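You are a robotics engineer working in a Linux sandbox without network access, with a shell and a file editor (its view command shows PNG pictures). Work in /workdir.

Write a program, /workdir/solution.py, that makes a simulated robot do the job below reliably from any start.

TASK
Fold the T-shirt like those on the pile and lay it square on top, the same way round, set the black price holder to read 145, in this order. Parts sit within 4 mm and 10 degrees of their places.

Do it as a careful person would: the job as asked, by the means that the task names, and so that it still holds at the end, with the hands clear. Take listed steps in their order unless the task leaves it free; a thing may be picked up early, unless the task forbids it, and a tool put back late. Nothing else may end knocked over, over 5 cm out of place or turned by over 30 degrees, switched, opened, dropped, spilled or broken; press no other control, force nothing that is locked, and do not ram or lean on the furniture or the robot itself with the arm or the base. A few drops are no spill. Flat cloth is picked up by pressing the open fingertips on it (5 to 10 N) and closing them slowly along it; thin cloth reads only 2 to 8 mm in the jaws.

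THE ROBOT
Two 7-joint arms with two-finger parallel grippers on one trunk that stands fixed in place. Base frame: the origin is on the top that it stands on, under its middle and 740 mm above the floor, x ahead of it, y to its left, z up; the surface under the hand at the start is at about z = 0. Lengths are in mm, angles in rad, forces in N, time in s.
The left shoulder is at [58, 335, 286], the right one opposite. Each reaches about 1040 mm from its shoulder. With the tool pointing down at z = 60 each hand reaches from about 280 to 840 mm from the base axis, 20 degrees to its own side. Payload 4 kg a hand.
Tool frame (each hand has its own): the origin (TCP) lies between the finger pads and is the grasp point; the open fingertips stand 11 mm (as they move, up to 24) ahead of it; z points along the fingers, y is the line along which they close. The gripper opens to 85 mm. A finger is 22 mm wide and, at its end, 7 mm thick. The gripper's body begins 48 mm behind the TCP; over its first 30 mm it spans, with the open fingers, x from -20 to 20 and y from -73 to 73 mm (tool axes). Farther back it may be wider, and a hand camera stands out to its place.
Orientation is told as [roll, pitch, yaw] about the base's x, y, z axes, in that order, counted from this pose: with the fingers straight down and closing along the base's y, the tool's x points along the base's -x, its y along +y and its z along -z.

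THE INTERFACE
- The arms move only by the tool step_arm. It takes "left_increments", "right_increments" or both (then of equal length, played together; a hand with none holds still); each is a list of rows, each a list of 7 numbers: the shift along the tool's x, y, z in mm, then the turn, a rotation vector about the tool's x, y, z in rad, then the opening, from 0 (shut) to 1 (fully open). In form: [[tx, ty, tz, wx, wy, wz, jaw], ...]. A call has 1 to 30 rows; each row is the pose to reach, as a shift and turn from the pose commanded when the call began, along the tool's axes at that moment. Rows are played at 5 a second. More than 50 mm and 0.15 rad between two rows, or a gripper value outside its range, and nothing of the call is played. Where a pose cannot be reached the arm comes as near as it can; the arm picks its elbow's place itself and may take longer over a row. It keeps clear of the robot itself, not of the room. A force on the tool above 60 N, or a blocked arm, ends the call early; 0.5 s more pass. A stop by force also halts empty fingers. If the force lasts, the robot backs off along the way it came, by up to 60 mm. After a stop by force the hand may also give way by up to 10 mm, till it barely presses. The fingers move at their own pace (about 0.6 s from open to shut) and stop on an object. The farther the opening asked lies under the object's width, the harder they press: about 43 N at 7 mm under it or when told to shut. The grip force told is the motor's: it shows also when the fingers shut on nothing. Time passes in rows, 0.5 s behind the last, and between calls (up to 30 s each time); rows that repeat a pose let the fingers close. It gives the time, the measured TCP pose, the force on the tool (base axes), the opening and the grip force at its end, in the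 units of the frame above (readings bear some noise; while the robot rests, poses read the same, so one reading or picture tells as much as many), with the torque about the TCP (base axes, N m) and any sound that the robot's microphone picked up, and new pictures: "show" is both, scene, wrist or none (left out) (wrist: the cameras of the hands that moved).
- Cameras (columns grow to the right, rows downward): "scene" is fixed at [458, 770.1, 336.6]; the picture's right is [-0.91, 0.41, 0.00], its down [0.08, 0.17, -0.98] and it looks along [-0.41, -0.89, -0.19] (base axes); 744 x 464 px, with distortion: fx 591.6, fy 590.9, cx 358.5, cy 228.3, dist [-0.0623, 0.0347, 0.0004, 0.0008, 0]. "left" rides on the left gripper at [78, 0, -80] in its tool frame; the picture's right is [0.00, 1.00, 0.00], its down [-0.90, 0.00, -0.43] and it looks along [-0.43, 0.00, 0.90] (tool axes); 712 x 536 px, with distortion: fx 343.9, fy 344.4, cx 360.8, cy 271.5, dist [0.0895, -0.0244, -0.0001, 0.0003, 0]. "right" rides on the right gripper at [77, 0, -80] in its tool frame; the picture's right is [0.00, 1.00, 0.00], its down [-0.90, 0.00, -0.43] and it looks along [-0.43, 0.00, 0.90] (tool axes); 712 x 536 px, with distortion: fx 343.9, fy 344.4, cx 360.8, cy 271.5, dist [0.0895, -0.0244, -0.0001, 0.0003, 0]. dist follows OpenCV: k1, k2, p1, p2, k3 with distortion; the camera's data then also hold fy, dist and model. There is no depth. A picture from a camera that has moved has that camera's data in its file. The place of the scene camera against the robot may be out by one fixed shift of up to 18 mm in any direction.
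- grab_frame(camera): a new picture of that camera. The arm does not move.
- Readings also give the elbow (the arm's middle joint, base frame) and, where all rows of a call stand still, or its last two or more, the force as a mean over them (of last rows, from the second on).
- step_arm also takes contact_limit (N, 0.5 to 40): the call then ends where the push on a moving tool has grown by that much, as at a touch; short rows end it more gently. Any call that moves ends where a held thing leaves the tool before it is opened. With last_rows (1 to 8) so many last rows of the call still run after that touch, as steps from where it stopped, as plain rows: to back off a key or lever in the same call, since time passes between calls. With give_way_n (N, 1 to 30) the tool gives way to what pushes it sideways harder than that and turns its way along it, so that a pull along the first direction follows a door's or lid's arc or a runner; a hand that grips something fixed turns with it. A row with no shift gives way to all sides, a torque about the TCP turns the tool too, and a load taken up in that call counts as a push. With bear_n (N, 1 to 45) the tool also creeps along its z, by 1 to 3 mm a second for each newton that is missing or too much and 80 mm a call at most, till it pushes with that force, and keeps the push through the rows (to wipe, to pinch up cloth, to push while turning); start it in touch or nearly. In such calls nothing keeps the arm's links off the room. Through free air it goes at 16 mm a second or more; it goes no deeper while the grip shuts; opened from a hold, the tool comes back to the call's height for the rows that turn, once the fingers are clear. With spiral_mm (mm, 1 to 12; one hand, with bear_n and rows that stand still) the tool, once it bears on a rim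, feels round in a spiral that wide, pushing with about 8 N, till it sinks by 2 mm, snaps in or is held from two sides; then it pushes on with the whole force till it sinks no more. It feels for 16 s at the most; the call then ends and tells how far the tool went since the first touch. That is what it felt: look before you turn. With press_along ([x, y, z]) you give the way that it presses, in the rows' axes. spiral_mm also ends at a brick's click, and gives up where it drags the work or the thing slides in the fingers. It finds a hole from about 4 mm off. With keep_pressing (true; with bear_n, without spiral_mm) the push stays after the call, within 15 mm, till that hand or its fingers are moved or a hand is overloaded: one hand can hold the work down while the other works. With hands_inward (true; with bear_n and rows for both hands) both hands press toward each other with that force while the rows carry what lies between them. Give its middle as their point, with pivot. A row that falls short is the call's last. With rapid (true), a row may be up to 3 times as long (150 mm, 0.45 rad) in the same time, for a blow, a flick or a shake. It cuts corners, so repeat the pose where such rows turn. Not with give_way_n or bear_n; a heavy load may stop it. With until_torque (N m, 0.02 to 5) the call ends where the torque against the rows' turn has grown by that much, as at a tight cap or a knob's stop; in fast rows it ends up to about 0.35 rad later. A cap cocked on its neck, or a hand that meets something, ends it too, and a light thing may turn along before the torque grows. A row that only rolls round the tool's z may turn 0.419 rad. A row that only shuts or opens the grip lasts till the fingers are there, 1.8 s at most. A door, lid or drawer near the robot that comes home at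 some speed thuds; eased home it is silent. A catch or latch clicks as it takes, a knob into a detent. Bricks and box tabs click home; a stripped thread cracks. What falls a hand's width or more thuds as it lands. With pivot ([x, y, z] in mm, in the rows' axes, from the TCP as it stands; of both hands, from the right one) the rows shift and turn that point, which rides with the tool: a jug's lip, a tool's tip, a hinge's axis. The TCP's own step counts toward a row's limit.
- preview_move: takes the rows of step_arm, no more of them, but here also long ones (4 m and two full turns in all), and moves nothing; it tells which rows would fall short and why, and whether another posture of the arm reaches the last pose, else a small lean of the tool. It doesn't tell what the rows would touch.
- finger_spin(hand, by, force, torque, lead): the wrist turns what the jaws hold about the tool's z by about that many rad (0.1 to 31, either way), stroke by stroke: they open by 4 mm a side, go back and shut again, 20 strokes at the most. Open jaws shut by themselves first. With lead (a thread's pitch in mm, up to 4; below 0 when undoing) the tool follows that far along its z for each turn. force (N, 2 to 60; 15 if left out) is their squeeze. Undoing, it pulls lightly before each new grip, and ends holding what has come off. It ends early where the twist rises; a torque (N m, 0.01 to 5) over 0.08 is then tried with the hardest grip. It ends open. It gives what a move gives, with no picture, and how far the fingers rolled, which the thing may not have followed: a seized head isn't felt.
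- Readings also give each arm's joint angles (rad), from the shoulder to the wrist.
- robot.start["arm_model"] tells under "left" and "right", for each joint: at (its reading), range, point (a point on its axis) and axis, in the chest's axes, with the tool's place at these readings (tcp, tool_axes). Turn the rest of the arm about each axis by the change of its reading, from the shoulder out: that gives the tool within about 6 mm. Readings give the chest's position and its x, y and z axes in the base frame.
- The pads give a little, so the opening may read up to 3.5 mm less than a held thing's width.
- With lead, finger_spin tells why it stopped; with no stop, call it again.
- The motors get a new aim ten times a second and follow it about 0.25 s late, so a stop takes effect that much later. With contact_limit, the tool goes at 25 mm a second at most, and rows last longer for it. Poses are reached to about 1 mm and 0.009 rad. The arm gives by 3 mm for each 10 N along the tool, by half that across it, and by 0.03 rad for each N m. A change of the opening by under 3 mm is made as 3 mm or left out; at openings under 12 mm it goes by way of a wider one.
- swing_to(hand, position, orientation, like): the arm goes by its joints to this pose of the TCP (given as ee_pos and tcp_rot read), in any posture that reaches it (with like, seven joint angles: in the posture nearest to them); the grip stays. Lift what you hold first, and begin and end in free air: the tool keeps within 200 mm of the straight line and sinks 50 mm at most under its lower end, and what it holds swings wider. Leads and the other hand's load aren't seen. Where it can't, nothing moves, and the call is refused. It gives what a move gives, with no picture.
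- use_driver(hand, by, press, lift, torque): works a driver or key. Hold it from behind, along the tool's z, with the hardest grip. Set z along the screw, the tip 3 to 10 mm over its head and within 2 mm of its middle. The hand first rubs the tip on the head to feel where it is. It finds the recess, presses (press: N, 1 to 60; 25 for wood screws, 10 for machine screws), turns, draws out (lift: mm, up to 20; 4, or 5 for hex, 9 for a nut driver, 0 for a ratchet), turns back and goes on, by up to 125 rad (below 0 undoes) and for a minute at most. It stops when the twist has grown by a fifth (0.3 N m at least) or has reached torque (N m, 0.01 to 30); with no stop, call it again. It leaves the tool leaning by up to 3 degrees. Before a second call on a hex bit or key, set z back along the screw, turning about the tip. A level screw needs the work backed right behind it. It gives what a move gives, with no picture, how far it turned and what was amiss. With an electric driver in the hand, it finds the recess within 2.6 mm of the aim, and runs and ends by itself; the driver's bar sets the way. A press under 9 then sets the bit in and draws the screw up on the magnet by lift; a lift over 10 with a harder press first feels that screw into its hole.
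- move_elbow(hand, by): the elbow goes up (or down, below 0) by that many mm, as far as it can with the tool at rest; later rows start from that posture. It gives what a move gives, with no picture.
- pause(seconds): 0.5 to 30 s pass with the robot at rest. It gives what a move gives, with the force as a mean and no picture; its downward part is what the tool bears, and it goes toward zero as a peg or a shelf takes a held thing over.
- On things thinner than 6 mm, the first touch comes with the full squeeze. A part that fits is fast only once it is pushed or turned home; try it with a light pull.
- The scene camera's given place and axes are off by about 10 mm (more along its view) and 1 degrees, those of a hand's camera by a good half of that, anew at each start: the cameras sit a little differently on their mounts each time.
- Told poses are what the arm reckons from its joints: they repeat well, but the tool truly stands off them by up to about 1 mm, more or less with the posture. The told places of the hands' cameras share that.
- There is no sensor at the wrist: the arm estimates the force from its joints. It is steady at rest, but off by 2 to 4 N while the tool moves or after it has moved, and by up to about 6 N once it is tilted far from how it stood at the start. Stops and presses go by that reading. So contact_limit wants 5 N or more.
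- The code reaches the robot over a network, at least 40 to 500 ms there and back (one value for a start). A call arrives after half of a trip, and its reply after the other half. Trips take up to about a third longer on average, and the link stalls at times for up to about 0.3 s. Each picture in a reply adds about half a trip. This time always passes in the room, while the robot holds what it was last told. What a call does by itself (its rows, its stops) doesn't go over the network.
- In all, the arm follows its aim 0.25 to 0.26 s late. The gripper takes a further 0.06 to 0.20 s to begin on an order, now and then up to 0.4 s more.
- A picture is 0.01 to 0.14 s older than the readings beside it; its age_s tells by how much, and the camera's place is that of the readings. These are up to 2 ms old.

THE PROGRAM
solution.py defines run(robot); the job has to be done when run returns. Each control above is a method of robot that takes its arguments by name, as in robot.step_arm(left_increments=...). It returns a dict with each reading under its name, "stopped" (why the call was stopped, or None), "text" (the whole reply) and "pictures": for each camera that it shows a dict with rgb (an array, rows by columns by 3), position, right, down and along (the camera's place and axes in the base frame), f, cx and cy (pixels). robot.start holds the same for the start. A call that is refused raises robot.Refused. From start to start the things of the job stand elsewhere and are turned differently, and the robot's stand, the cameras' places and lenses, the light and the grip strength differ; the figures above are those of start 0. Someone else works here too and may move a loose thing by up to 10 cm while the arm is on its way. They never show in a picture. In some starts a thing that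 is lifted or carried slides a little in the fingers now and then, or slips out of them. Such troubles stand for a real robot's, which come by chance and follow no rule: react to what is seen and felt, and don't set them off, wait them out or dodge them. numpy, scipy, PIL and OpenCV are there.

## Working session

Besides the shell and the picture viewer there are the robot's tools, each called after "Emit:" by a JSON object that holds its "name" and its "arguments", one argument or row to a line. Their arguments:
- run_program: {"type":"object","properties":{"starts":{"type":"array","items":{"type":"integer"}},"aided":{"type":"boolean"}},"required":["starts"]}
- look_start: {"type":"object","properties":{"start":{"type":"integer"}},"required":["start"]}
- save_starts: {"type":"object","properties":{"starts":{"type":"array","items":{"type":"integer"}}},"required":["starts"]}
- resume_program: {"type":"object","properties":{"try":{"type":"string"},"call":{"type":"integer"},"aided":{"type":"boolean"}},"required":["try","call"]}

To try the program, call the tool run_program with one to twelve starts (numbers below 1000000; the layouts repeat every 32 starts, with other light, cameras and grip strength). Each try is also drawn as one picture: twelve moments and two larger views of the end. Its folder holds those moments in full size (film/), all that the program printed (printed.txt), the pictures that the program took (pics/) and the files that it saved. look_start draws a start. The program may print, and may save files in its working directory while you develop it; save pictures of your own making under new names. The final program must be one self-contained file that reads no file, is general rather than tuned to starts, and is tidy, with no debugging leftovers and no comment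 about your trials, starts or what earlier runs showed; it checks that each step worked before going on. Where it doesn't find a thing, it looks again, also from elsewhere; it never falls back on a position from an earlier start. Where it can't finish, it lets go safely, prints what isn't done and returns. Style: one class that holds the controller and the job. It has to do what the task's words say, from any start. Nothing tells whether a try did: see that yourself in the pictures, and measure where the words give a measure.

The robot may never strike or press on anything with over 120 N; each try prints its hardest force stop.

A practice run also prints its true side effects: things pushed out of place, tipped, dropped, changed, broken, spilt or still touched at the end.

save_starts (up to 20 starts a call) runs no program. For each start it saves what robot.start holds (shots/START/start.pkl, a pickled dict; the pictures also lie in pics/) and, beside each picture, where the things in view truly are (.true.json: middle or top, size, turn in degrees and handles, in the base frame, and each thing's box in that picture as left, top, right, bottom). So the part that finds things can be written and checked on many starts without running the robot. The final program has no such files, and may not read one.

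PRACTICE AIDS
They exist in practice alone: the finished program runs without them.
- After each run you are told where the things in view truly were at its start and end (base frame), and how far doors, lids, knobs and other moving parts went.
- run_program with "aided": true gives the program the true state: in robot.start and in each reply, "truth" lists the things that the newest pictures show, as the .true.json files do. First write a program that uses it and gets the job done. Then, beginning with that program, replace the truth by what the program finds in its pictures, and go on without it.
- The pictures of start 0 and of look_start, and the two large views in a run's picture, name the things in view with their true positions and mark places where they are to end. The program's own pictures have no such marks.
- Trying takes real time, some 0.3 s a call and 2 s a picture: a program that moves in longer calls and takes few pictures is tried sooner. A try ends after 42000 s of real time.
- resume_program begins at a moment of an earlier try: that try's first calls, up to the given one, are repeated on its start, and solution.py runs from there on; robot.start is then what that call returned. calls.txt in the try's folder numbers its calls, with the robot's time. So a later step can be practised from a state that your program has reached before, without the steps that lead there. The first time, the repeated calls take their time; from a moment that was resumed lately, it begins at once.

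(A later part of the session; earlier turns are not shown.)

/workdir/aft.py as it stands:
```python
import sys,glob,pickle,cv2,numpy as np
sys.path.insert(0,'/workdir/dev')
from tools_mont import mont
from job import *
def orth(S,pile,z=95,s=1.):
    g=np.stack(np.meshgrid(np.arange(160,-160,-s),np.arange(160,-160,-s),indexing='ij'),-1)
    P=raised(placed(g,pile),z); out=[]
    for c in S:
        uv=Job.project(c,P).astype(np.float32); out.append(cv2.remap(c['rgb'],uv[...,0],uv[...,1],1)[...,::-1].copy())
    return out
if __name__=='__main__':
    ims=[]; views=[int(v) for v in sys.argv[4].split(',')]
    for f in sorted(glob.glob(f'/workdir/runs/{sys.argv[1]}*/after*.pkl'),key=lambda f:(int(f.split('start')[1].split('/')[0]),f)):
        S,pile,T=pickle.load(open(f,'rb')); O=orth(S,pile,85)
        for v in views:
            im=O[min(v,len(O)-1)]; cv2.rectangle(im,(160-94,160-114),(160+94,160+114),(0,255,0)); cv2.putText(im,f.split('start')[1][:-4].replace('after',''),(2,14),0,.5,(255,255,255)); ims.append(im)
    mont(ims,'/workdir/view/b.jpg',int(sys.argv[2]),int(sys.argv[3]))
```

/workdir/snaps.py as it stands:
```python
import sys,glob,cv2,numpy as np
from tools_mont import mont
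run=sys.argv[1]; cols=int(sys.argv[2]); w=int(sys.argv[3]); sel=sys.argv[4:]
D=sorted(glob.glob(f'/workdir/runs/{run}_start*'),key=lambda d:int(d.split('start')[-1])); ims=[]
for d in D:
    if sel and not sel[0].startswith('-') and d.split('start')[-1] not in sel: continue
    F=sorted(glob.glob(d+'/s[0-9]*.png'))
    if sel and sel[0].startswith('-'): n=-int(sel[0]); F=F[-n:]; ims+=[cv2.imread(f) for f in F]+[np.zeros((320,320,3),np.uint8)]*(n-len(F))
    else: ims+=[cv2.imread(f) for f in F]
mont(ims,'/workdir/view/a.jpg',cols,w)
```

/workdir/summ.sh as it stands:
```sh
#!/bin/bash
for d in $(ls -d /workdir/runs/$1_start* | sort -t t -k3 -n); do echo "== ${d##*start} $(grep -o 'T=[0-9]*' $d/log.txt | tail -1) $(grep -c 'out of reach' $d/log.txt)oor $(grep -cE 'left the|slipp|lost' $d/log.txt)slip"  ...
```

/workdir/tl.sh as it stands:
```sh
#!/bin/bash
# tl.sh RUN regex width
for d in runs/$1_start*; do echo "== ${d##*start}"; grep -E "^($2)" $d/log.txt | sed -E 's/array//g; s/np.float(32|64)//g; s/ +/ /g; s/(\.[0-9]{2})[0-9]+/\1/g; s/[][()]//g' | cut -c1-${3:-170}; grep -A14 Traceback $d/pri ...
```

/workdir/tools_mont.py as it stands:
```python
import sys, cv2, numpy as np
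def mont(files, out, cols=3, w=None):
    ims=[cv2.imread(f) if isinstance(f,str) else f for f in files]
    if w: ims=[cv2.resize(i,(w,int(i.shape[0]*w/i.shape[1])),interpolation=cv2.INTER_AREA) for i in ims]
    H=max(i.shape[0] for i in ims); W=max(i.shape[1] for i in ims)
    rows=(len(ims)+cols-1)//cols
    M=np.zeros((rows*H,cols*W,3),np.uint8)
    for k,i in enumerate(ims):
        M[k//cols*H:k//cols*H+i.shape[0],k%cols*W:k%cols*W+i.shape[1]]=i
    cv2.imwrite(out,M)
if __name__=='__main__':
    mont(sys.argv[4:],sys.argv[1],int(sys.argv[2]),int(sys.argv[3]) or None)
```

Emit:
{"name": "run_program", "arguments": {
  "starts": [160,181,161,166,168,170,171,172,174,175,176,177],
  "aided": true
}}

```text
start 160: the program ran to its end; ended at 374 s after 153 calls; force stops 3, the hardest at 60 N; side effects: none; picture: runs/047_start160/film.png
truly, at the start (base frame, mm): blue t-shirt middle [204.0, -200.0, 35.0], its own corners (two of the hem, then the upper outer ends) [[248.0, -207.0, 1.0], [198.0, -227.0, 2.0], [88.0, -209.0, 1.0], [244.0, -142.0, 1.0]], the middle of its top edge [175.0, -199.0, 56.0], 18% lying open; price holder middle [205.0, 76.0, 18.0], turned 169.0 degrees; number tile middle [63.0, 117.0, 35.0], turned -91.0 degrees; number tile middle [124.0, 157.0, 35.0], turned -91.0 degrees; number tile middle [64.0, 197.0, 35.0], turned -91.0 degrees; facecloth middle [346.0, 330.0, 24.0], its own corners [[325.0, 398.0, 18.0], [381.0, 343.0, 3.0], [414.0, 380.0, 9.0], [230.0, 263.0, 13.0]], 21% lying open; blue narrow plug middle [627.0, 177.0, 12.0], turned -90.0 degrees; first lead board middle [606.0, 130.0, 3.0], turned -90.0 degrees; green narrow plug middle [627.0, 116.0, 12.0], turned -90.0 degrees; orange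 round plug middle [629.0, 55.0, 12.0], turned -90.0 degrees
truly, at the end (base frame, mm): blue t-shirt middle [475.0, -83.0, 6.0], its own corners (two of the hem, then the upper outer ends) [[690.0, 55.0, 8.0], [692.0, -131.0, 18.0], [381.0, -139.0, 16.0], [380.0, 71.0, 8.0]], the middle of its top edge [282.0, -123.0, 2.0], 72% lying open; price holder middle [205.0, 76.0, 18.0], turned 169.0 degrees; number tile middle [63.0, 117.0, 35.0], turned -91.0 degrees; number tile middle [124.0, 157.0, 35.0], turned -91.0 degrees; number tile middle [64.0, 197.0, 35.0], turned -91.0 degrees; folded t-shirt middle [215.0, -550.0, 58.0], turned -103.0 degrees; facecloth middle [346.0, 330.0, 24.0], its own corners [[325.0, 398.0, 18.0], [381.0, 343.0, 3.0], [414.0, 380.0, 9.0], [230.0, 263.0, 13.0]], 21% lying open; folded t-shirt middle [212.0, -549.0, 37.0], turned -103.0 degrees; folded t-shirt middle [218.0, -559.0, 16.0], turned -104.0 degrees; yellow lead middle [567.0, -501.0, 9.0]; red lead middle [567.0, -562.0, 9.0]; shirt board middle [216.0, -552.0, 3.0], turned -103.0 degrees; white lead middle [567.0, -622.0, 9.0]; yellow round plug middle [629.0, -518.0, 12.0], turned -90.0 degrees; second lead board middle [606.0, -565.0, 3.0], turned -90.0 degrees; red narrow plug middle [627.0, -579.0, 12.0], turned -90.0 degrees

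start 181: the program ran to its end; ended at 753 s after 270 calls; force stops 4, the hardest at 71 N; side effects: none; picture: runs/047_start181/film.png
truly, at the start (base frame, mm): blue t-shirt middle [204.0, -200.0, 35.0], its own corners (two of the hem, then the upper outer ends) [[248.0, -207.0, 1.0], [198.0, -227.0, 2.0], [88.0, -209.0, 1.0], [244.0, -142.0, 1.0]], the middle of its top edge [175.0, -199.0, 56.0], 18% lying open; price holder middle [216.0, 141.0, 18.0], turned 139.0 degrees; number tile middle [65.0, 116.0, 35.0], turned -88.0 degrees; number tile middle [124.0, 157.0, 35.0], turned -88.0 degrees; number tile middle [63.0, 195.0, 35.0], turned -88.0 degrees; facecloth middle [346.0, 330.0, 24.0], its own corners [[325.0, 398.0, 18.0], [381.0, 343.0, 3.0], [414.0, 380.0, 9.0], [230.0, 263.0, 13.0]], 21% lying open; blue narrow plug middle [627.0, 177.0, 12.0], turned -90.0 degrees; first lead board middle [606.0, 130.0, 3.0], turned -90.0 degrees; green narrow plug middle [627.0, 116.0, 12.0], turned -90.0 degrees; orange round plug middle [629.0, 55.0, 12.0], turned -90.0 degrees
truly, at the end (base frame, mm): blue t-shirt middle [121.0, -549.0, 85.0], its own corners (two of the hem, then the upper outer ends) [[144.0, -455.0, 50.0], [91.0, -670.0, 65.0], [119.0, -604.0, 86.0], [178.0, -466.0, 69.0]], the middle of its top edge [233.0, -588.0, 69.0], 32% lying open; price holder middle [216.0, 141.0, 18.0], turned 139.0 degrees; number tile middle [65.0, 116.0, 35.0], turned -88.0 degrees; number tile middle [124.0, 157.0, 35.0], turned -88.0 degrees; number tile middle [63.0, 195.0, 35.0], turned -88.0 degrees; facecloth middle [346.0, 330.0, 24.0], its own corners [[325.0, 398.0, 18.0], [381.0, 343.0, 3.0], [414.0, 380.0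, 9.0], [230.0, 263.0, 13.0]], 21% lying open; yellow lead middle [567.0, -501.0, 9.0]; red lead middle [567.0, -562.0, 9.0]; folded t-shirt middle [124.0, -544.0, 58.0], turned -101.0 degrees; white lead middle [567.0, -622.0, 9.0]; yellow round plug middle [629.0, -518.0, 12.0], turned -90.0 degrees; second lead board middle [606.0, -565.0, 3.0], turned -90.0 degrees; folded t-shirt middle [120.0, -542.0, 37.0], turned -100.0 degrees; red narrow plug middle [627.0, -579.0, 12.0], turned -90.0 degrees; folded t-shirt middle [126.0, -554.0, 16.0], turned -102.0 degrees; brown duster middle [306.0, -747.0, 12.0], its own corners [[270.0, -687.0, 3.0], [261.0, -704.0, 5.0], [242.0, -706.0, 3.0], [258.0, -692.0, 20.0]], 30% lying open

start 161: the program ran to its end; ended at 545 s after 207 calls; force stops 0; side effects: none; picture: runs/047_start161/film.png
truly, at the start (base frame, mm): blue t-shirt middle [322.0, -200.0, 35.0], its own corners (two of the hem, then the upper outer ends) [[366.0, -207.0, 1.0], [316.0, -227.0, 2.0], [206.0, -209.0, 1.0], [362.0, -142.0, 1.0]], the middle of its top edge [292.0, -199.0, 56.0], 18% lying open; price holder middle [264.0, -479.0, 19.0], turned -119.0 degrees; number tile middle [434.0, -516.0, 35.0], turned 76.0 degrees; number tile middle [366.0, -540.0, 35.0], turned 76.0 degrees; number tile middle [414.0, -594.0, 35.0], turned 76.0 degrees; folded t-shirt middle [328.0, 86.0, 58.0], turned 56.0 degrees; folded t-shirt middle [331.0, 84.0, 37.0], turned 57.0 degrees; number board middle [352.0, -536.0, 8.0], turned 76.0 degrees; folded t-shirt middle [329.0, 89.0, 16.0], turned 56.0 degrees; shirt board middle [328.0, 88.0, 3.0], turned 56.0 degrees
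truly, at the end (base frame, mm): blue t-shirt middle [337.0, -230.0, 9.0], its own corners (two of the hem, then the upper outer ends) [[143.0, -329.0, 2.0], [170.0, -146.0, 2.0], [394.0, -155.0, 1.0], [462.0, -332.0, 23.0]], the middle of its top edge [522.0, -181.0, 19.0], 62% lying open; price holder middle [264.0, -479.0, 19.0], turned -119.0 degrees; number tile middle [434.0, -516.0, 35.0], turned 76.0 degrees; number tile middle [366.0, -540.0, 35.0], turned 76.0 degrees; number tile middle [414.0, -594.0, 35.0], turned 76.0 degrees; number board middle [352.0, -536.0, 8.0], turned 76.0 degrees; brown duster middle [194.0, 347.0, 12.0], its own corners [[230.0, 287.0, 3.0], [239.0, 304.0, 5.0], [258.0, 306.0, 3.0], [242.0, 292.0, 20.0]], 30% lying open

start 166: the program ran to its end; ended at 429 s after 162 calls; force stops 0; side effects: none; picture: runs/047_start166/film.png
truly, at the start (base frame, mm): blue t-shirt middle [300.0, -197.0, 32.0], its own corners (two of the hem, then the upper outer ends) [[304.0, -276.0, 1.0], [295.0, -204.0, 1.0], [398.0, -148.0, 1.0], [223.0, -252.0, 1.0]], the middle of its top edge [322.0, -113.0, 5.0], 20% lying open; price holder middle [271.0, -472.0, 18.0], turned 170.0 degrees; number tile middle [406.0, -508.0, 35.0], turned 83.0 degrees; number tile middle [342.0, -541.0, 35.0], turned 83.0 degrees; number tile middle [397.0, -588.0, 35.0], turned 83.0 degrees; folded t-shirt middle [334.0, 129.0, 58.0], turned 63.0 degrees; folded t-shirt middle [337.0, 126.0, 37.0], turned 64.0 degrees; number board middle [327.0, -540.0, 8.0], turned 83.0 degrees; folded t-shirt middle [334.0, 130.0, 16.0], turned 62.0 degrees; shirt board middle [334.0, 130.0, 3.0], turned 63.0 degrees
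truly, at the end (base frame, mm): blue t-shirt middle [344.0, 116.0, 80.0], its own corners (two of the hem, then the upper outer ends) [[272.0, 86.0, 74.0], [334.0, 199.0, 81.0], [309.0, 167.0, 69.0], [283.0, 56.0, 81.0]], the middle of its top edge [228.0, 172.0, 69.0], 36% lying open; price holder middle [271.0, -472.0, 18.0], turned 170.0 degrees; number tile middle [406.0, -508.0, 35.0], turned 83.0 degrees; number tile middle [342.0, -541.0, 35.0], turned 83.0 degrees; number tile middle [397.0, -588.0, 35.0], turned 83.0 degrees; number board middle [327.0, -540.0, 8.0], turned 83.0 degrees; brown duster middle [194.0, 347.0, 12.0], its own corners [[230.0, 287.0, 3.0], [239.0, 304.0, 5.0], [258.0, 306.0, 3.0], [242.0, 292.0, 20.0]], 30% lying open

start 168: the program ran to its end; ended at 565 s after 199 calls; force stops 0; side effects: none; picture: runs/047_start168/film.png
truly, at the start (base frame, mm): blue t-shirt middle [318.0, -203.0, 32.0], its own corners (two of the hem, then the upper outer ends) [[314.0, -124.0, 1.0], [323.0, -196.0, 1.0], [220.0, -252.0, 1.0], [395.0, -148.0, 1.0]], the middle of its top edge [296.0, -287.0, 5.0], 20% lying open; price holder middle [272.0, -499.0, 18.0], turned -148.0 degrees; number tile middle [425.0, -520.0, 35.0], turned 91.0 degrees; number tile middle [366.0, -561.0, 35.0], turned 91.0 degrees; number tile middle [427.0, -600.0, 35.0], turned 91.0 degrees; number board middle [351.0, -562.0, 8.0], turned 91.0 degrees; folded t-shirt middle [358.0, 62.0, 58.0], turned 76.0 degrees; folded t-shirt middle [362.0, 61.0, 37.0], turned 77.0 degrees; folded t-shirt middle [356.0, 71.0, 16.0], turned 75.0 degrees; shirt board middle [357.0, 64.0, 3.0], turned 76.0 degrees
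truly, at the end (base frame, mm): blue t-shirt middle [312.0, -260.0, 6.0], its own corners (two of the hem, then the upper outer ends) [[185.0, -414.0, 20.0], [208.0, -139.0, 13.0], [428.0, -81.0, 10.0], [414.0, -494.0, 17.0]], the middle of its top edge [504.0, -252.0, 2.0], 81% lying open; price holder middle [272.0, -499.0, 18.0], turned -148.0 degrees; number tile middle [425.0, -520.0, 35.0], turned 91.0 degrees; number tile middle [366.0, -561.0, 35.0], turned 91.0 degrees; number tile middle [427.0, -600.0, 35.0], turned 91.0 degrees; number board middle [351.0, -562.0, 8.0], turned 91.0 degrees; brown duster middle [194.0, 347.0, 12.0], its own corners [[230.0, 286.0, 3.0], [239.0, 303.0, 5.0], [258.0, 306.0, 3.0], [242.0, 292.0, 20.0]], 30% lying open

start 170: the program ran to its end; ended at 504 s after 184 calls; force stops 0; side effects: none; picture: runs/047_start170/film.png
truly, at the start (base frame, mm): blue t-shirt middle [296.0, -200.0, 35.0], its own corners (two of the hem, then the upper outer ends) [[252.0, -193.0, 1.0], [302.0, -173.0, 2.0], [411.0, -191.0, 1.0], [256.0, -258.0, 1.0]], the middle of its top edge [325.0, -201.0, 56.0], 18% lying open; price holder middle [308.0, -475.0, 17.0], turned 172.0 degrees; number tile middle [459.0, -499.0, 35.0], turned 101.0 degrees; number tile middle [407.0, -550.0, 35.0], turned 101.0 degrees; number tile middle [473.0, -578.0, 35.0], turned 101.0 degrees; number board middle [392.0, -552.0, 8.0], turned 101.0 degrees; folded t-shirt middle [301.0, 140.0, 58.0], turned 79.0 degrees; folded t-shirt middle [304.0, 139.0, 37.0], turned 79.0 degrees; folded t-shirt middle [298.0, 151.0, 16.0], turned 78.0 degrees; shirt board middle [300.0, 142.0, 3.0], turned 78.0 degrees
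truly, at the end (base frame, mm): blue t-shirt middle [312.0, 138.0, 84.0], its own corners (two of the hem, then the upper outer ends) [[231.0, 110.0, 74.0], [299.0, 180.0, 78.0], [247.0, 160.0, 79.0], [318.0, 114.0, 73.0]], the middle of its top edge [196.0, 133.0, 70.0], 29% lying open; price holder middle [308.0, -475.0, 17.0], turned 172.0 degrees; number tile middle [459.0, -499.0, 35.0], turned 101.0 degrees; number tile middle [407.0, -550.0, 35.0], turned 101.0 degrees; number tile middle [473.0, -578.0, 35.0], turned 101.0 degrees; number board middle [392.0, -552.0, 8.0], turned 101.0 degrees

start 171: the program ran to its end; ended at 585 s after 197 calls; force stops 0; side effects: none; picture: runs/047_start171/film.png
truly, at the start (base frame, mm): blue t-shirt middle [296.0, -200.0, 35.0], its own corners (two of the hem, then the upper outer ends) [[252.0, -193.0, 1.0], [302.0, -173.0, 2.0], [411.0, -191.0, 1.0], [256.0, -258.0, 1.0]], the middle of its top edge [325.0, -201.0, 56.0], 18% lying open; price holder middle [261.0, -529.0, 17.0], turned 51.0 degrees; number tile middle [433.0, -507.0, 35.0], turned 97.0 degrees; number tile middle [379.0, -555.0, 35.0], turned 97.0 degrees; number tile middle [443.0, -587.0, 35.0], turned 97.0 degrees; folded t-shirt middle [378.0, 68.0, 58.0], turned 99.0 degrees; folded t-shirt middle [382.0, 68.0, 37.0], turned 100.0 degrees; folded t-shirt middle [371.0, 66.0, 16.0], turned 98.0 degrees; shirt board middle [377.0, 69.0, 3.0], turned 99.0 degrees; number board middle [364.0, -557.0, 8.0], turned 97.0 degrees
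truly, at the end (base frame, mm): blue t-shirt middle [304.0, -266.0, 7.0], its own corners (two of the hem, then the upper outer ends) [[245.0, -373.0, 23.0], [204.0, -119.0, 18.0], [400.0, -101.0, 1.0], [355.0, -408.0, 1.0]], the middle of its top edge [492.0, -286.0, 2.0], 68% lying open; price holder middle [261.0, -529.0, 17.0], turned 51.0 degrees; number tile middle [433.0, -507.0, 35.0], turned 97.0 degrees; number tile middle [379.0, -555.0, 35.0], turned 97.0 degrees; number tile middle [443.0, -587.0, 35.0], turned 97.0 degrees; number board middle [364.0, -557.0, 8.0], turned 97.0 degrees; brown duster middle [194.0, 347.0, 12.0], its own corners [[230.0, 286.0, 3.0], [239.0, 303.0, 5.0], [258.0, 306.0, 3.0], [242.0, 292.0, 20.0]], 30% lying open

start 172: the program ran to its end; ended at 459 s after 174 calls; force stops 0; side effects: none; picture: runs/047_start172/film.png
truly, at the start (base frame, mm): blue t-shirt middle [296.0, -200.0, 35.0], its own corners (two of the hem, then the upper outer ends) [[252.0, -193.0, 1.0], [302.0, -173.0, 2.0], [411.0, -191.0, 1.0], [256.0, -258.0, 1.0]], the middle of its top edge [325.0, -201.0, 56.0], 18% lying open; price holder middle [282.0, -480.0, 17.0], turned -76.0 degrees; number tile middle [449.0, -521.0, 35.0], turned 93.0 degrees; number tile middle [390.0, -564.0, 35.0], turned 93.0 degrees; number tile middle [452.0, -601.0, 35.0], turned 93.0 degrees; number board middle [375.0, -565.0, 8.0], turned 93.0 degrees; folded t-shirt middle [313.0, 69.0, 58.0], turned 73.0 degrees; folded t-shirt middle [316.0, 67.0, 37.0], turned 74.0 degrees; folded t-shirt middle [311.0, 76.0, 16.0], turned 72.0 degrees; shirt board middle [312.0, 71.0, 3.0], turned 73.0 degrees; facecloth middle [154.0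, -730.0, 24.0], its own corners [[175.0, -798.0, 18.0], [119.0, -743.0, 3.0], [85.0, -780.0, 9.0], [270.0, -663.0, 13.0]], 21% lying open
truly, at the end (base frame, mm): blue t-shirt middle [324.0, 67.0, 83.0], its own corners (two of the hem, then the upper outer ends) [[263.0, 19.0, 70.0], [298.0, 146.0, 77.0], [363.0, 141.0, 76.0], [237.0, 58.0, 69.0]], the middle of its top edge [210.0, 129.0, 70.0], 34% lying open; price holder middle [282.0, -480.0, 17.0], turned -76.0 degrees; number tile middle [449.0, -521.0, 35.0], turned 93.0 degrees; number tile middle [390.0, -564.0, 35.0], turned 93.0 degrees; number tile middle [452.0, -601.0, 35.0], turned 93.0 degrees; number board middle [375.0, -565.0, 8.0], turned 93.0 degrees; brown duster middle [194.0, 347.0, 12.0], its own corners [[230.0, 286.0, 3.0], [239.0, 303.0, 5.0], [258.0, 306.0, 3.0], [242.0, 292.0, 20.0]], 30% lying open

start 174: the program ran to its end; ended at 407 s after 157 calls; force stops 0; side effects: none; picture: runs/047_start174/film.png
truly, at the start (base frame, mm): blue t-shirt middle [318.0, -203.0, 32.0], its own corners (two of the hem, then the upper outer ends) [[314.0, -124.0, 1.0], [323.0, -196.0, 1.0], [220.0, -252.0, 1.0], [395.0, -148.0, 1.0]], the middle of its top edge [296.0, -287.0, 5.0], 20% lying open; price holder middle [317.0, -492.0, 18.0], turned 78.0 degrees; number tile middle [466.0, -516.0, 35.0], turned 89.0 degrees; number tile middle [405.0, -556.0, 35.0], turned 89.0 degrees; number tile middle [465.0, -596.0, 35.0], turned 89.0 degrees; folded t-shirt middle [365.0, 71.0, 58.0], turned 107.0 degrees; folded t-shirt middle [369.0, 72.0, 37.0], turned 107.0 degrees; folded t-shirt middle [359.0, 71.0, 16.0], turned 106.0 degrees; shirt board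 middle [364.0, 73.0, 3.0], turned 107.0 degrees; number board middle [390.0, -555.0, 8.0], turned 89.0 degrees
truly, at the end (base frame, mm): blue t-shirt middle [377.0, 74.0, 83.0], its own corners (two of the hem, then the upper outer ends) [[341.0, -18.0, 70.0], [320.0, 134.0, 74.0], [287.0, 124.0, 91.0], [357.0, 34.0, 81.0]], the middle of its top edge [264.0, 31.0, 70.0], 32% lying open; price holder middle [317.0, -492.0, 18.0], turned 78.0 degrees; number tile middle [466.0, -516.0, 35.0], turned 89.0 degrees; number tile middle [405.0, -556.0, 35.0], turned 89.0 degrees; number tile middle [465.0, -596.0, 35.0], turned 89.0 degrees; number board middle [390.0, -555.0, 8.0], turned 89.0 degrees; brown duster middle [194.0, 347.0, 12.0], its own corners [[230.0, 287.0, 3.0], [239.0, 304.0, 5.0], [258.0, 306.0, 3.0], [242.0, 292.0, 20.0]], 30% lying open

start 175: the program ran to its end; ended at 696 s after 219 calls; force stops 0; side effects: none; picture: runs/047_start175/film.png
truly, at the start (base frame, mm): blue t-shirt middle [296.0, -200.0, 35.0], its own corners (two of the hem, then the upper outer ends) [[252.0, -193.0, 1.0], [302.0, -173.0, 2.0], [411.0, -191.0, 1.0], [256.0, -258.0, 1.0]], the middle of its top edge [325.0, -201.0, 56.0], 18% lying open; price holder middle [300.0, -490.0, 18.0], turned -41.0 degrees; number tile middle [450.0, -503.0, 35.0], turned 99.0 degrees; number tile middle [396.0, -552.0, 35.0], turned 99.0 degrees; number tile middle [462.0, -582.0, 35.0], turned 99.0 degrees; number board middle [382.0, -554.0, 8.0], turned 99.0 degrees; folded t-shirt middle [348.0, 78.0, 58.0], turned 105.0 degrees; folded t-shirt middle [352.0, 78.0, 37.0], turned 106.0 degrees; folded t-shirt middle [342.0, 77.0,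 16.0], turned 105.0 degrees; shirt board middle [347.0, 79.0, 3.0], turned 105.0 degrees; facecloth middle [154.0, -730.0, 24.0], its own corners [[175.0, -798.0, 18.0], [119.0, -743.0, 3.0], [85.0, -780.0, 9.0], [270.0, -663.0, 13.0]], 21% lying open
truly, at the end (base frame, mm): blue t-shirt middle [303.0, -251.0, 12.0], its own corners (two of the hem, then the upper outer ends) [[191.0, -375.0, 9.0], [147.0, -144.0, 2.0], [318.0, -258.0, 1.0], [472.0, -394.0, 12.0]], the middle of its top edge [444.0, -169.0, 2.0], 52% lying open; price holder middle [300.0, -490.0, 18.0], turned -41.0 degrees; number tile middle [450.0, -503.0, 35.0], turned 99.0 degrees; number tile middle [397.0, -552.0, 35.0], turned 99.0 degrees; number tile middle [462.0, -582.0, 35.0], turned 99.0 degrees; number board middle [382.0, -554.0, 8.0], turned 99.0 degrees; brown duster middle [194.0, 347.0, 12.0], its own corners [[230.0, 286.0, 3.0], [239.0, 303.0, 5.0], [258.0, 306.0, 3.0], [242.0, 292.0, 20.0]], 30% lying open

start 176: the program ran to its end; ended at 412 s after 158 calls; force stops 0; side effects: none; picture: runs/047_start176/film.png
truly, at the start (base frame, mm): blue t-shirt middle [300.0, -197.0, 32.0], its own corners (two of the hem, then the upper outer ends) [[304.0, -276.0, 1.0], [295.0, -204.0, 1.0], [398.0, -148.0, 1.0], [223.0, -252.0, 1.0]], the middle of its top edge [322.0, -113.0, 5.0], 20% lying open; price holder middle [276.0, -514.0, 19.0], turned -80.0 degrees; number tile middle [452.0, -513.0, 35.0], turned 78.0 degrees; number tile middle [385.0, -541.0, 35.0], turned 78.0 degrees; number tile middle [436.0, -592.0, 35.0], turned 78.0 degrees; number board middle [370.0, -538.0, 8.0], turned 78.0 degrees; folded t-shirt middle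 [363.0, 115.0, 58.0], turned 101.0 degrees; folded t-shirt middle [367.0, 115.0, 37.0], turned 101.0 degrees; folded t-shirt middle [356.0, 112.0, 16.0], turned 100.0 degrees; shirt board middle [362.0, 116.0, 3.0], turned 101.0 degrees; facecloth middle [154.0, -730.0, 24.0], its own corners [[175.0, -798.0, 18.0], [119.0, -743.0, 3.0], [85.0, -780.0, 9.0], [270.0, -663.0, 13.0]], 21% lying open
truly, at the end (base frame, mm): blue t-shirt middle [372.0, 113.0, 84.0], its own corners (two of the hem, then the upper outer ends) [[329.0, 43.0, 72.0], [314.0, 179.0, 77.0], [333.0, 132.0, 79.0], [377.0, 59.0, 81.0]], the middle of its top edge [260.0, 87.0, 70.0], 30% lying open; price holder middle [276.0, -514.0, 19.0], turned -80.0 degrees; number tile middle [452.0, -513.0, 35.0], turned 78.0 degrees; number tile middle [385.0, -541.0, 35.0], turned 78.0 degrees; number tile middle [436.0, -592.0, 35.0], turned 78.0 degrees; number board middle [370.0, -538.0, 8.0], turned 78.0 degrees

start 177: the program ran to its end; ended at 414 s after 160 calls; force stops 0; side effects: none; picture: runs/047_start177/film.png
truly, at the start (base frame, mm): blue t-shirt middle [318.0, -203.0, 32.0], its own corners (two of the hem, then the upper outer ends) [[314.0, -124.0, 1.0], [323.0, -196.0, 1.0], [220.0, -252.0, 1.0], [395.0, -148.0, 1.0]], the middle of its top edge [296.0, -287.0, 5.0], 20% lying open; price holder middle [273.0, -574.0, 18.0], turned 40.0 degrees; number tile middle [431.0, -517.0, 35.0], turned 94.0 degrees; number tile middle [373.0, -560.0, 35.0], turned 94.0 degrees; number tile middle [436.0, -597.0, 35.0], turned 94.0 degrees; facecloth middle [154.0, -730.0, 24.0], its own corners [[175.0, -798.0, 18.0], [119.0, -743.0, 3.0],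 [86.0, -780.0, 9.0], [270.0, -663.0, 13.0]], 21% lying open; folded t-shirt middle [329.0, 118.0, 58.0], turned 112.0 degrees; folded t-shirt middle [333.0, 119.0, 37.0], turned 112.0 degrees; folded t-shirt middle [323.0, 121.0, 16.0], turned 111.0 degrees; shirt board middle [327.0, 119.0, 3.0], turned 111.0 degrees; number board middle [358.0, -561.0, 8.0], turned 94.0 degrees
truly, at the end (base frame, mm): blue t-shirt middle [344.0, 118.0, 82.0], its own corners (two of the hem, then the upper outer ends) [[327.0, 34.0, 71.0], [267.0, 185.0, 73.0], [301.0, 95.0, 73.0], [290.0, 30.0, 76.0]], the middle of its top edge [223.0, 79.0, 69.0], 33% lying open; price holder middle [273.0, -574.0, 18.0], turned 40.0 degrees; number tile middle [431.0, -517.0, 35.0], turned 94.0 degrees; number tile middle [373.0, -560.0, 35.0], turned 94.0 degrees; number tile middle [436.0, -597.0, 35.0], turned 94.0 degrees; number board middle [358.0, -561.0, 8.0], turned 94.0 degrees; brown duster middle [194.0, 347.0, 12.0], its own corners [[230.0, 287.0, 3.0], [239.0, 304.0, 5.0], [258.0, 306.0, 3.0], [242.0, 292.0, 20.0]], 30% lying open
```

```bash
cd /workdir && ./summ.sh 047 "DO (apex|hem|quarter)|LAID|CYCLE" | sed 's/DO //g'; ./tl.sh 047 "STRIP|ROLL|PACKET|GAPS|VERDICT" 170 | sed -E 's/ pile.*//; s/np.True_/T/; s/\.0,/,/g'; python3 aft.py 047 7 228 3
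```

```text
== 160 T=4348 0oor 0slip hem;LAID True 1828;CYCLE False False False 4342;
== 161 T=5773 2oor 1slip apex;apex;hem;quarter;hem;hem;hem;hem;hem;LAID False 5766;
== 166 T=3995 1oor 0slip hem;quarter;LAID True 2248;CYCLE True True True 3954;
== 168 T=5686 5oor 0slip apex;hem;quarter;hem;hem;hem;hem;hem;hem;hem;LAID False 5675;
== 170 T=4735 1oor 0slip apex;apex;hem;hem;LAID True 3097;CYCLE True True True 4700;
== 171 T=5507 1oor 0slip apex;hem;quarter;hem;apex;apex;hem;hem;hem;hem;LAID False 5499;
== 172 T=4577 1oor 0slip apex;hem;quarter;LAID True 2642;CYCLE True True True 4547;
== 174 T=3860 1oor 0slip apex;hem;LAID True 2302;CYCLE True True True 3828;
== 175 T=6465 2oor 0slip apex;hem;quarter;apex;apex;hem;hem;apex;apex;LAID False 6452;
== 176 T=3932 1oor 0slip hem;hem;LAID True 2317;CYCLE True True True 3895;
== 177 T=3923 1oor 0slip apex;hem;LAID True 2183;CYCLE True True True 3887;
== 181 T=5774 5oor 0slip apex;hem;quarter;apex;hem;LAID True 4031;CYCLE True True True 5726;
== 160
STRIP 493.33, -69.06, -3.16, 204.48, 127.46, 0.95, 28.68
== 161
== 166
STRIP  345.95, -245.32, -0.02, 207.68, 98.08, 0.96, 9.59
ROLL -47.16, 8.22, -0.02, 157.09
PACKET  313.96, -239.97, 3.15, 117.01, 104.61, 0.97, 9.10, T
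GAPS 5.9, 5.6
VERDICT corners -100, 114, -112, -94, 97, -100, 84, 125.0 own 36, 66, 32, -62, 40, -23, 12, 88.0 neck 114, 10.0 69.0 top 104.0
== 168
== 170
STRIP  344.04, -196.6 , 0.08, 196.16, 94.51, 0.97, 13.80
ROLL -39.9, -3.4, -0.00, 156.05
PACKET  291.08, -203.11, -3.05, 106.71, 96.52, 0.97, 11.76, T
GAPS 6, 5.2
VERDICT corners -101, 90, -102, -94, 87, -108, 96, 105.0 own 63, 43, 10, -39, 57, -9, -22, 22.0 neck 102, 27.0 70.0 top 114.0
== 171
== 172
STRIP  352. , -247.99, -0. , 206.38, 95.75, 0.95, 11.61
ROLL -46. , -15.93, 0.05, 153.51
PACKET  324. , -263.01, -3.14, 112.81, 98.94, 0.94, 11.21, T
GAPS 5.1, 7.7
VERDICT corners -92, 105, -111, -94, 96, -106, 94, 101.0 own 33, 62, 37, -69, -27, -83, 69, 33.0 neck 116, -27.0 70.0 top 113.0
== 174
STRIP  347.84, -233.32, 0.06, 202.18, 98.79, 0.97, 10.73
ROLL -42.12, -10.73, 0.01, 145.28
PACKET  311.04, -245.47, -3.1 , 109.3 , 102.36, 0.95, 11.59, T
GAPS 6.1, 8.0
VERDICT corners 77, 120, -104, 94, -100, -100, 82, -112.0 own 49, 78, 25, -73, 59, -73, 18, 33.0 neck 108, 9.0 70.0 top 110.0
== 175
== 176
STRIP  353.01, -219.86, 0.02, 206.87, 90.74, 0.98, 11.41
ROLL -46.15, 15.8 , -0.04, 129.82
PACKET  318.98, -206.01, 3.18, 114.28, 91.43, 0.95, 9.55, T
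GAPS 7.3, 6.3
VERDICT corners 101, 105, -99, 94, -105, -92, 108, -93.0 own 47, 64, 36, -72, 26, -22, -3, 58.0 neck 106, 8.0 70.0 top 112.0
== 177
STRIP  356.46, -240.95, -0.05, 209.76, 96.31, 0.97, 8.03
ROLL -48.11, 17.66, -0.05, 156.00
PACKET  328.75, -222.99, 3.08, 117.95, 99.58, 0.96, 7.41, T
GAPS 6, 6.5
VERDICT corners 89, 105, -103, 103, -106, -95, 89, -113.0 own 33, 77, 32, -85, 35, 11, 69, 67.0 neck 113, -4.0 69.0 top 111.0
== 181
STRIP  529.64, -172.96, 3.11, 204.91, 100.66, 0.93, 23.05
ROLL -48.64, -8.72, 0.01, -149.28
PACKET  532.29, -168.01, -0.03, 113.37, 111.92, 0.91, 17.50, T
GAPS 2.1, 5.5
GAPS 3.2, 5.5
VERDICT corners -76, 94, -108, -92, 94, -106, 106, 95.0 own 3, 91, -8, -130, 7, -60, 38, 87.0 neck 115, -22.0 69.0 top 119.0
```

View /workdir/view/b.jpg

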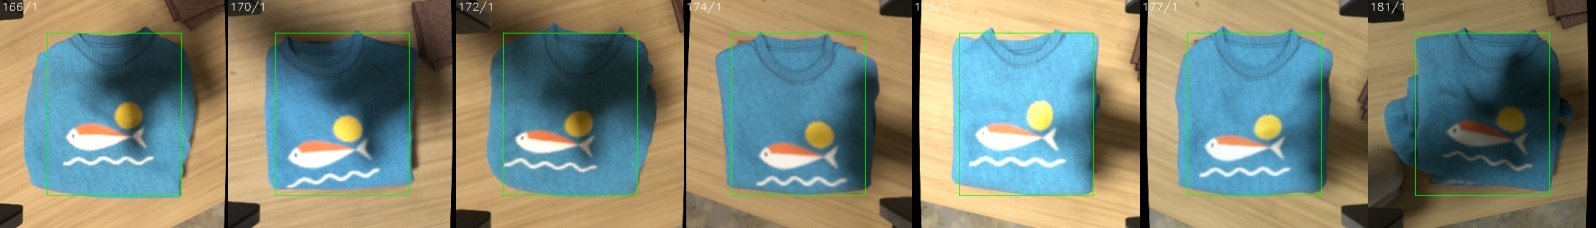

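```bash
cd /workdir && python3 snaps.py 047 8 200 161 168 171 175; grep -h FLAT runs/047_start{161,168,171,175}/log.txt | sed -E 's/array//g; s/[][()]//g; s/ +/ /g'
```

```text
FLAT 112.27, -244.76, 0.06, 0. , 0. , 0.45, 0.27, 0.93, 0.76
FLAT 119.64, -229.9 , 0.01, 0. , 0. , 0.34, 0.47, 0.98, 0.82
FLAT 110.02, -225.77, -0. , 0. , 0. , 0.42, 0.39, 0.98, 0.8 
FLAT 112.64, -224.87, -0.01, 0. , 0. , 0.45, 0.29, 0.97, 0.81
FLAT 110.22, -214.27, -0. , 0. , 0. , 0.27, 0.4 , 0.97, 0.76
FLAT 103.42, -260.09, 0.04, 0.33, 0.28, 0.53, 0.54, 0.98, 0.76
FLAT 109.13, -257.98, -0.01, 0.5 , 0.35, 0.55, 0.46, 0.98, 0.81
FLAT 110.72, -254.95, 0. , 0.46, 0.49, 0.67, 0.58, 0.99, 0.8 
FLAT 109.58, -250.5 , -0.06, 0.61, 0.6 , 0.65, 0.57, 0.99, 0.81
FLAT 107.71, -262.54, -0.01, 0.58, 0.58, 0.57, 0.51, 0.99, 0.82
FLAT 104.4 , -258.57, -0.03, 0.55, 0.63, 0.68, 0.63, 1. , 0.81
FLAT 101.33, -264.94, 0.01, 0.63, 0.64, 0.63, 0.64, 0.99, 0.82
FLAT 110.59, -251.49, -0.06, 0.77, 0.51, 0.79, 0.57, 0.97, 0.8 
FLAT 92.34, -205.25, -0.14, 0.1 , 0.01, 0.36, 0. , 0.58, 0.7 
FLAT 110.89, -241.32, -0.07, 0.23, 0.16, 0.29, 0.23, 0.77, 0.75
FLAT 115.69, -256.76, -0.04, 0.38, 0.04, 0.26, 0.1 , 0.63, 0.78
FLAT 109.88, -243.71, -0.06, 0.49, 0.14, 0.39, 0.22, 0.79, 0.76
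FLAT 115.86, -230.7 , 0.14, 0. , 0. , 0. , 0.43, 0.66, 0.85
```

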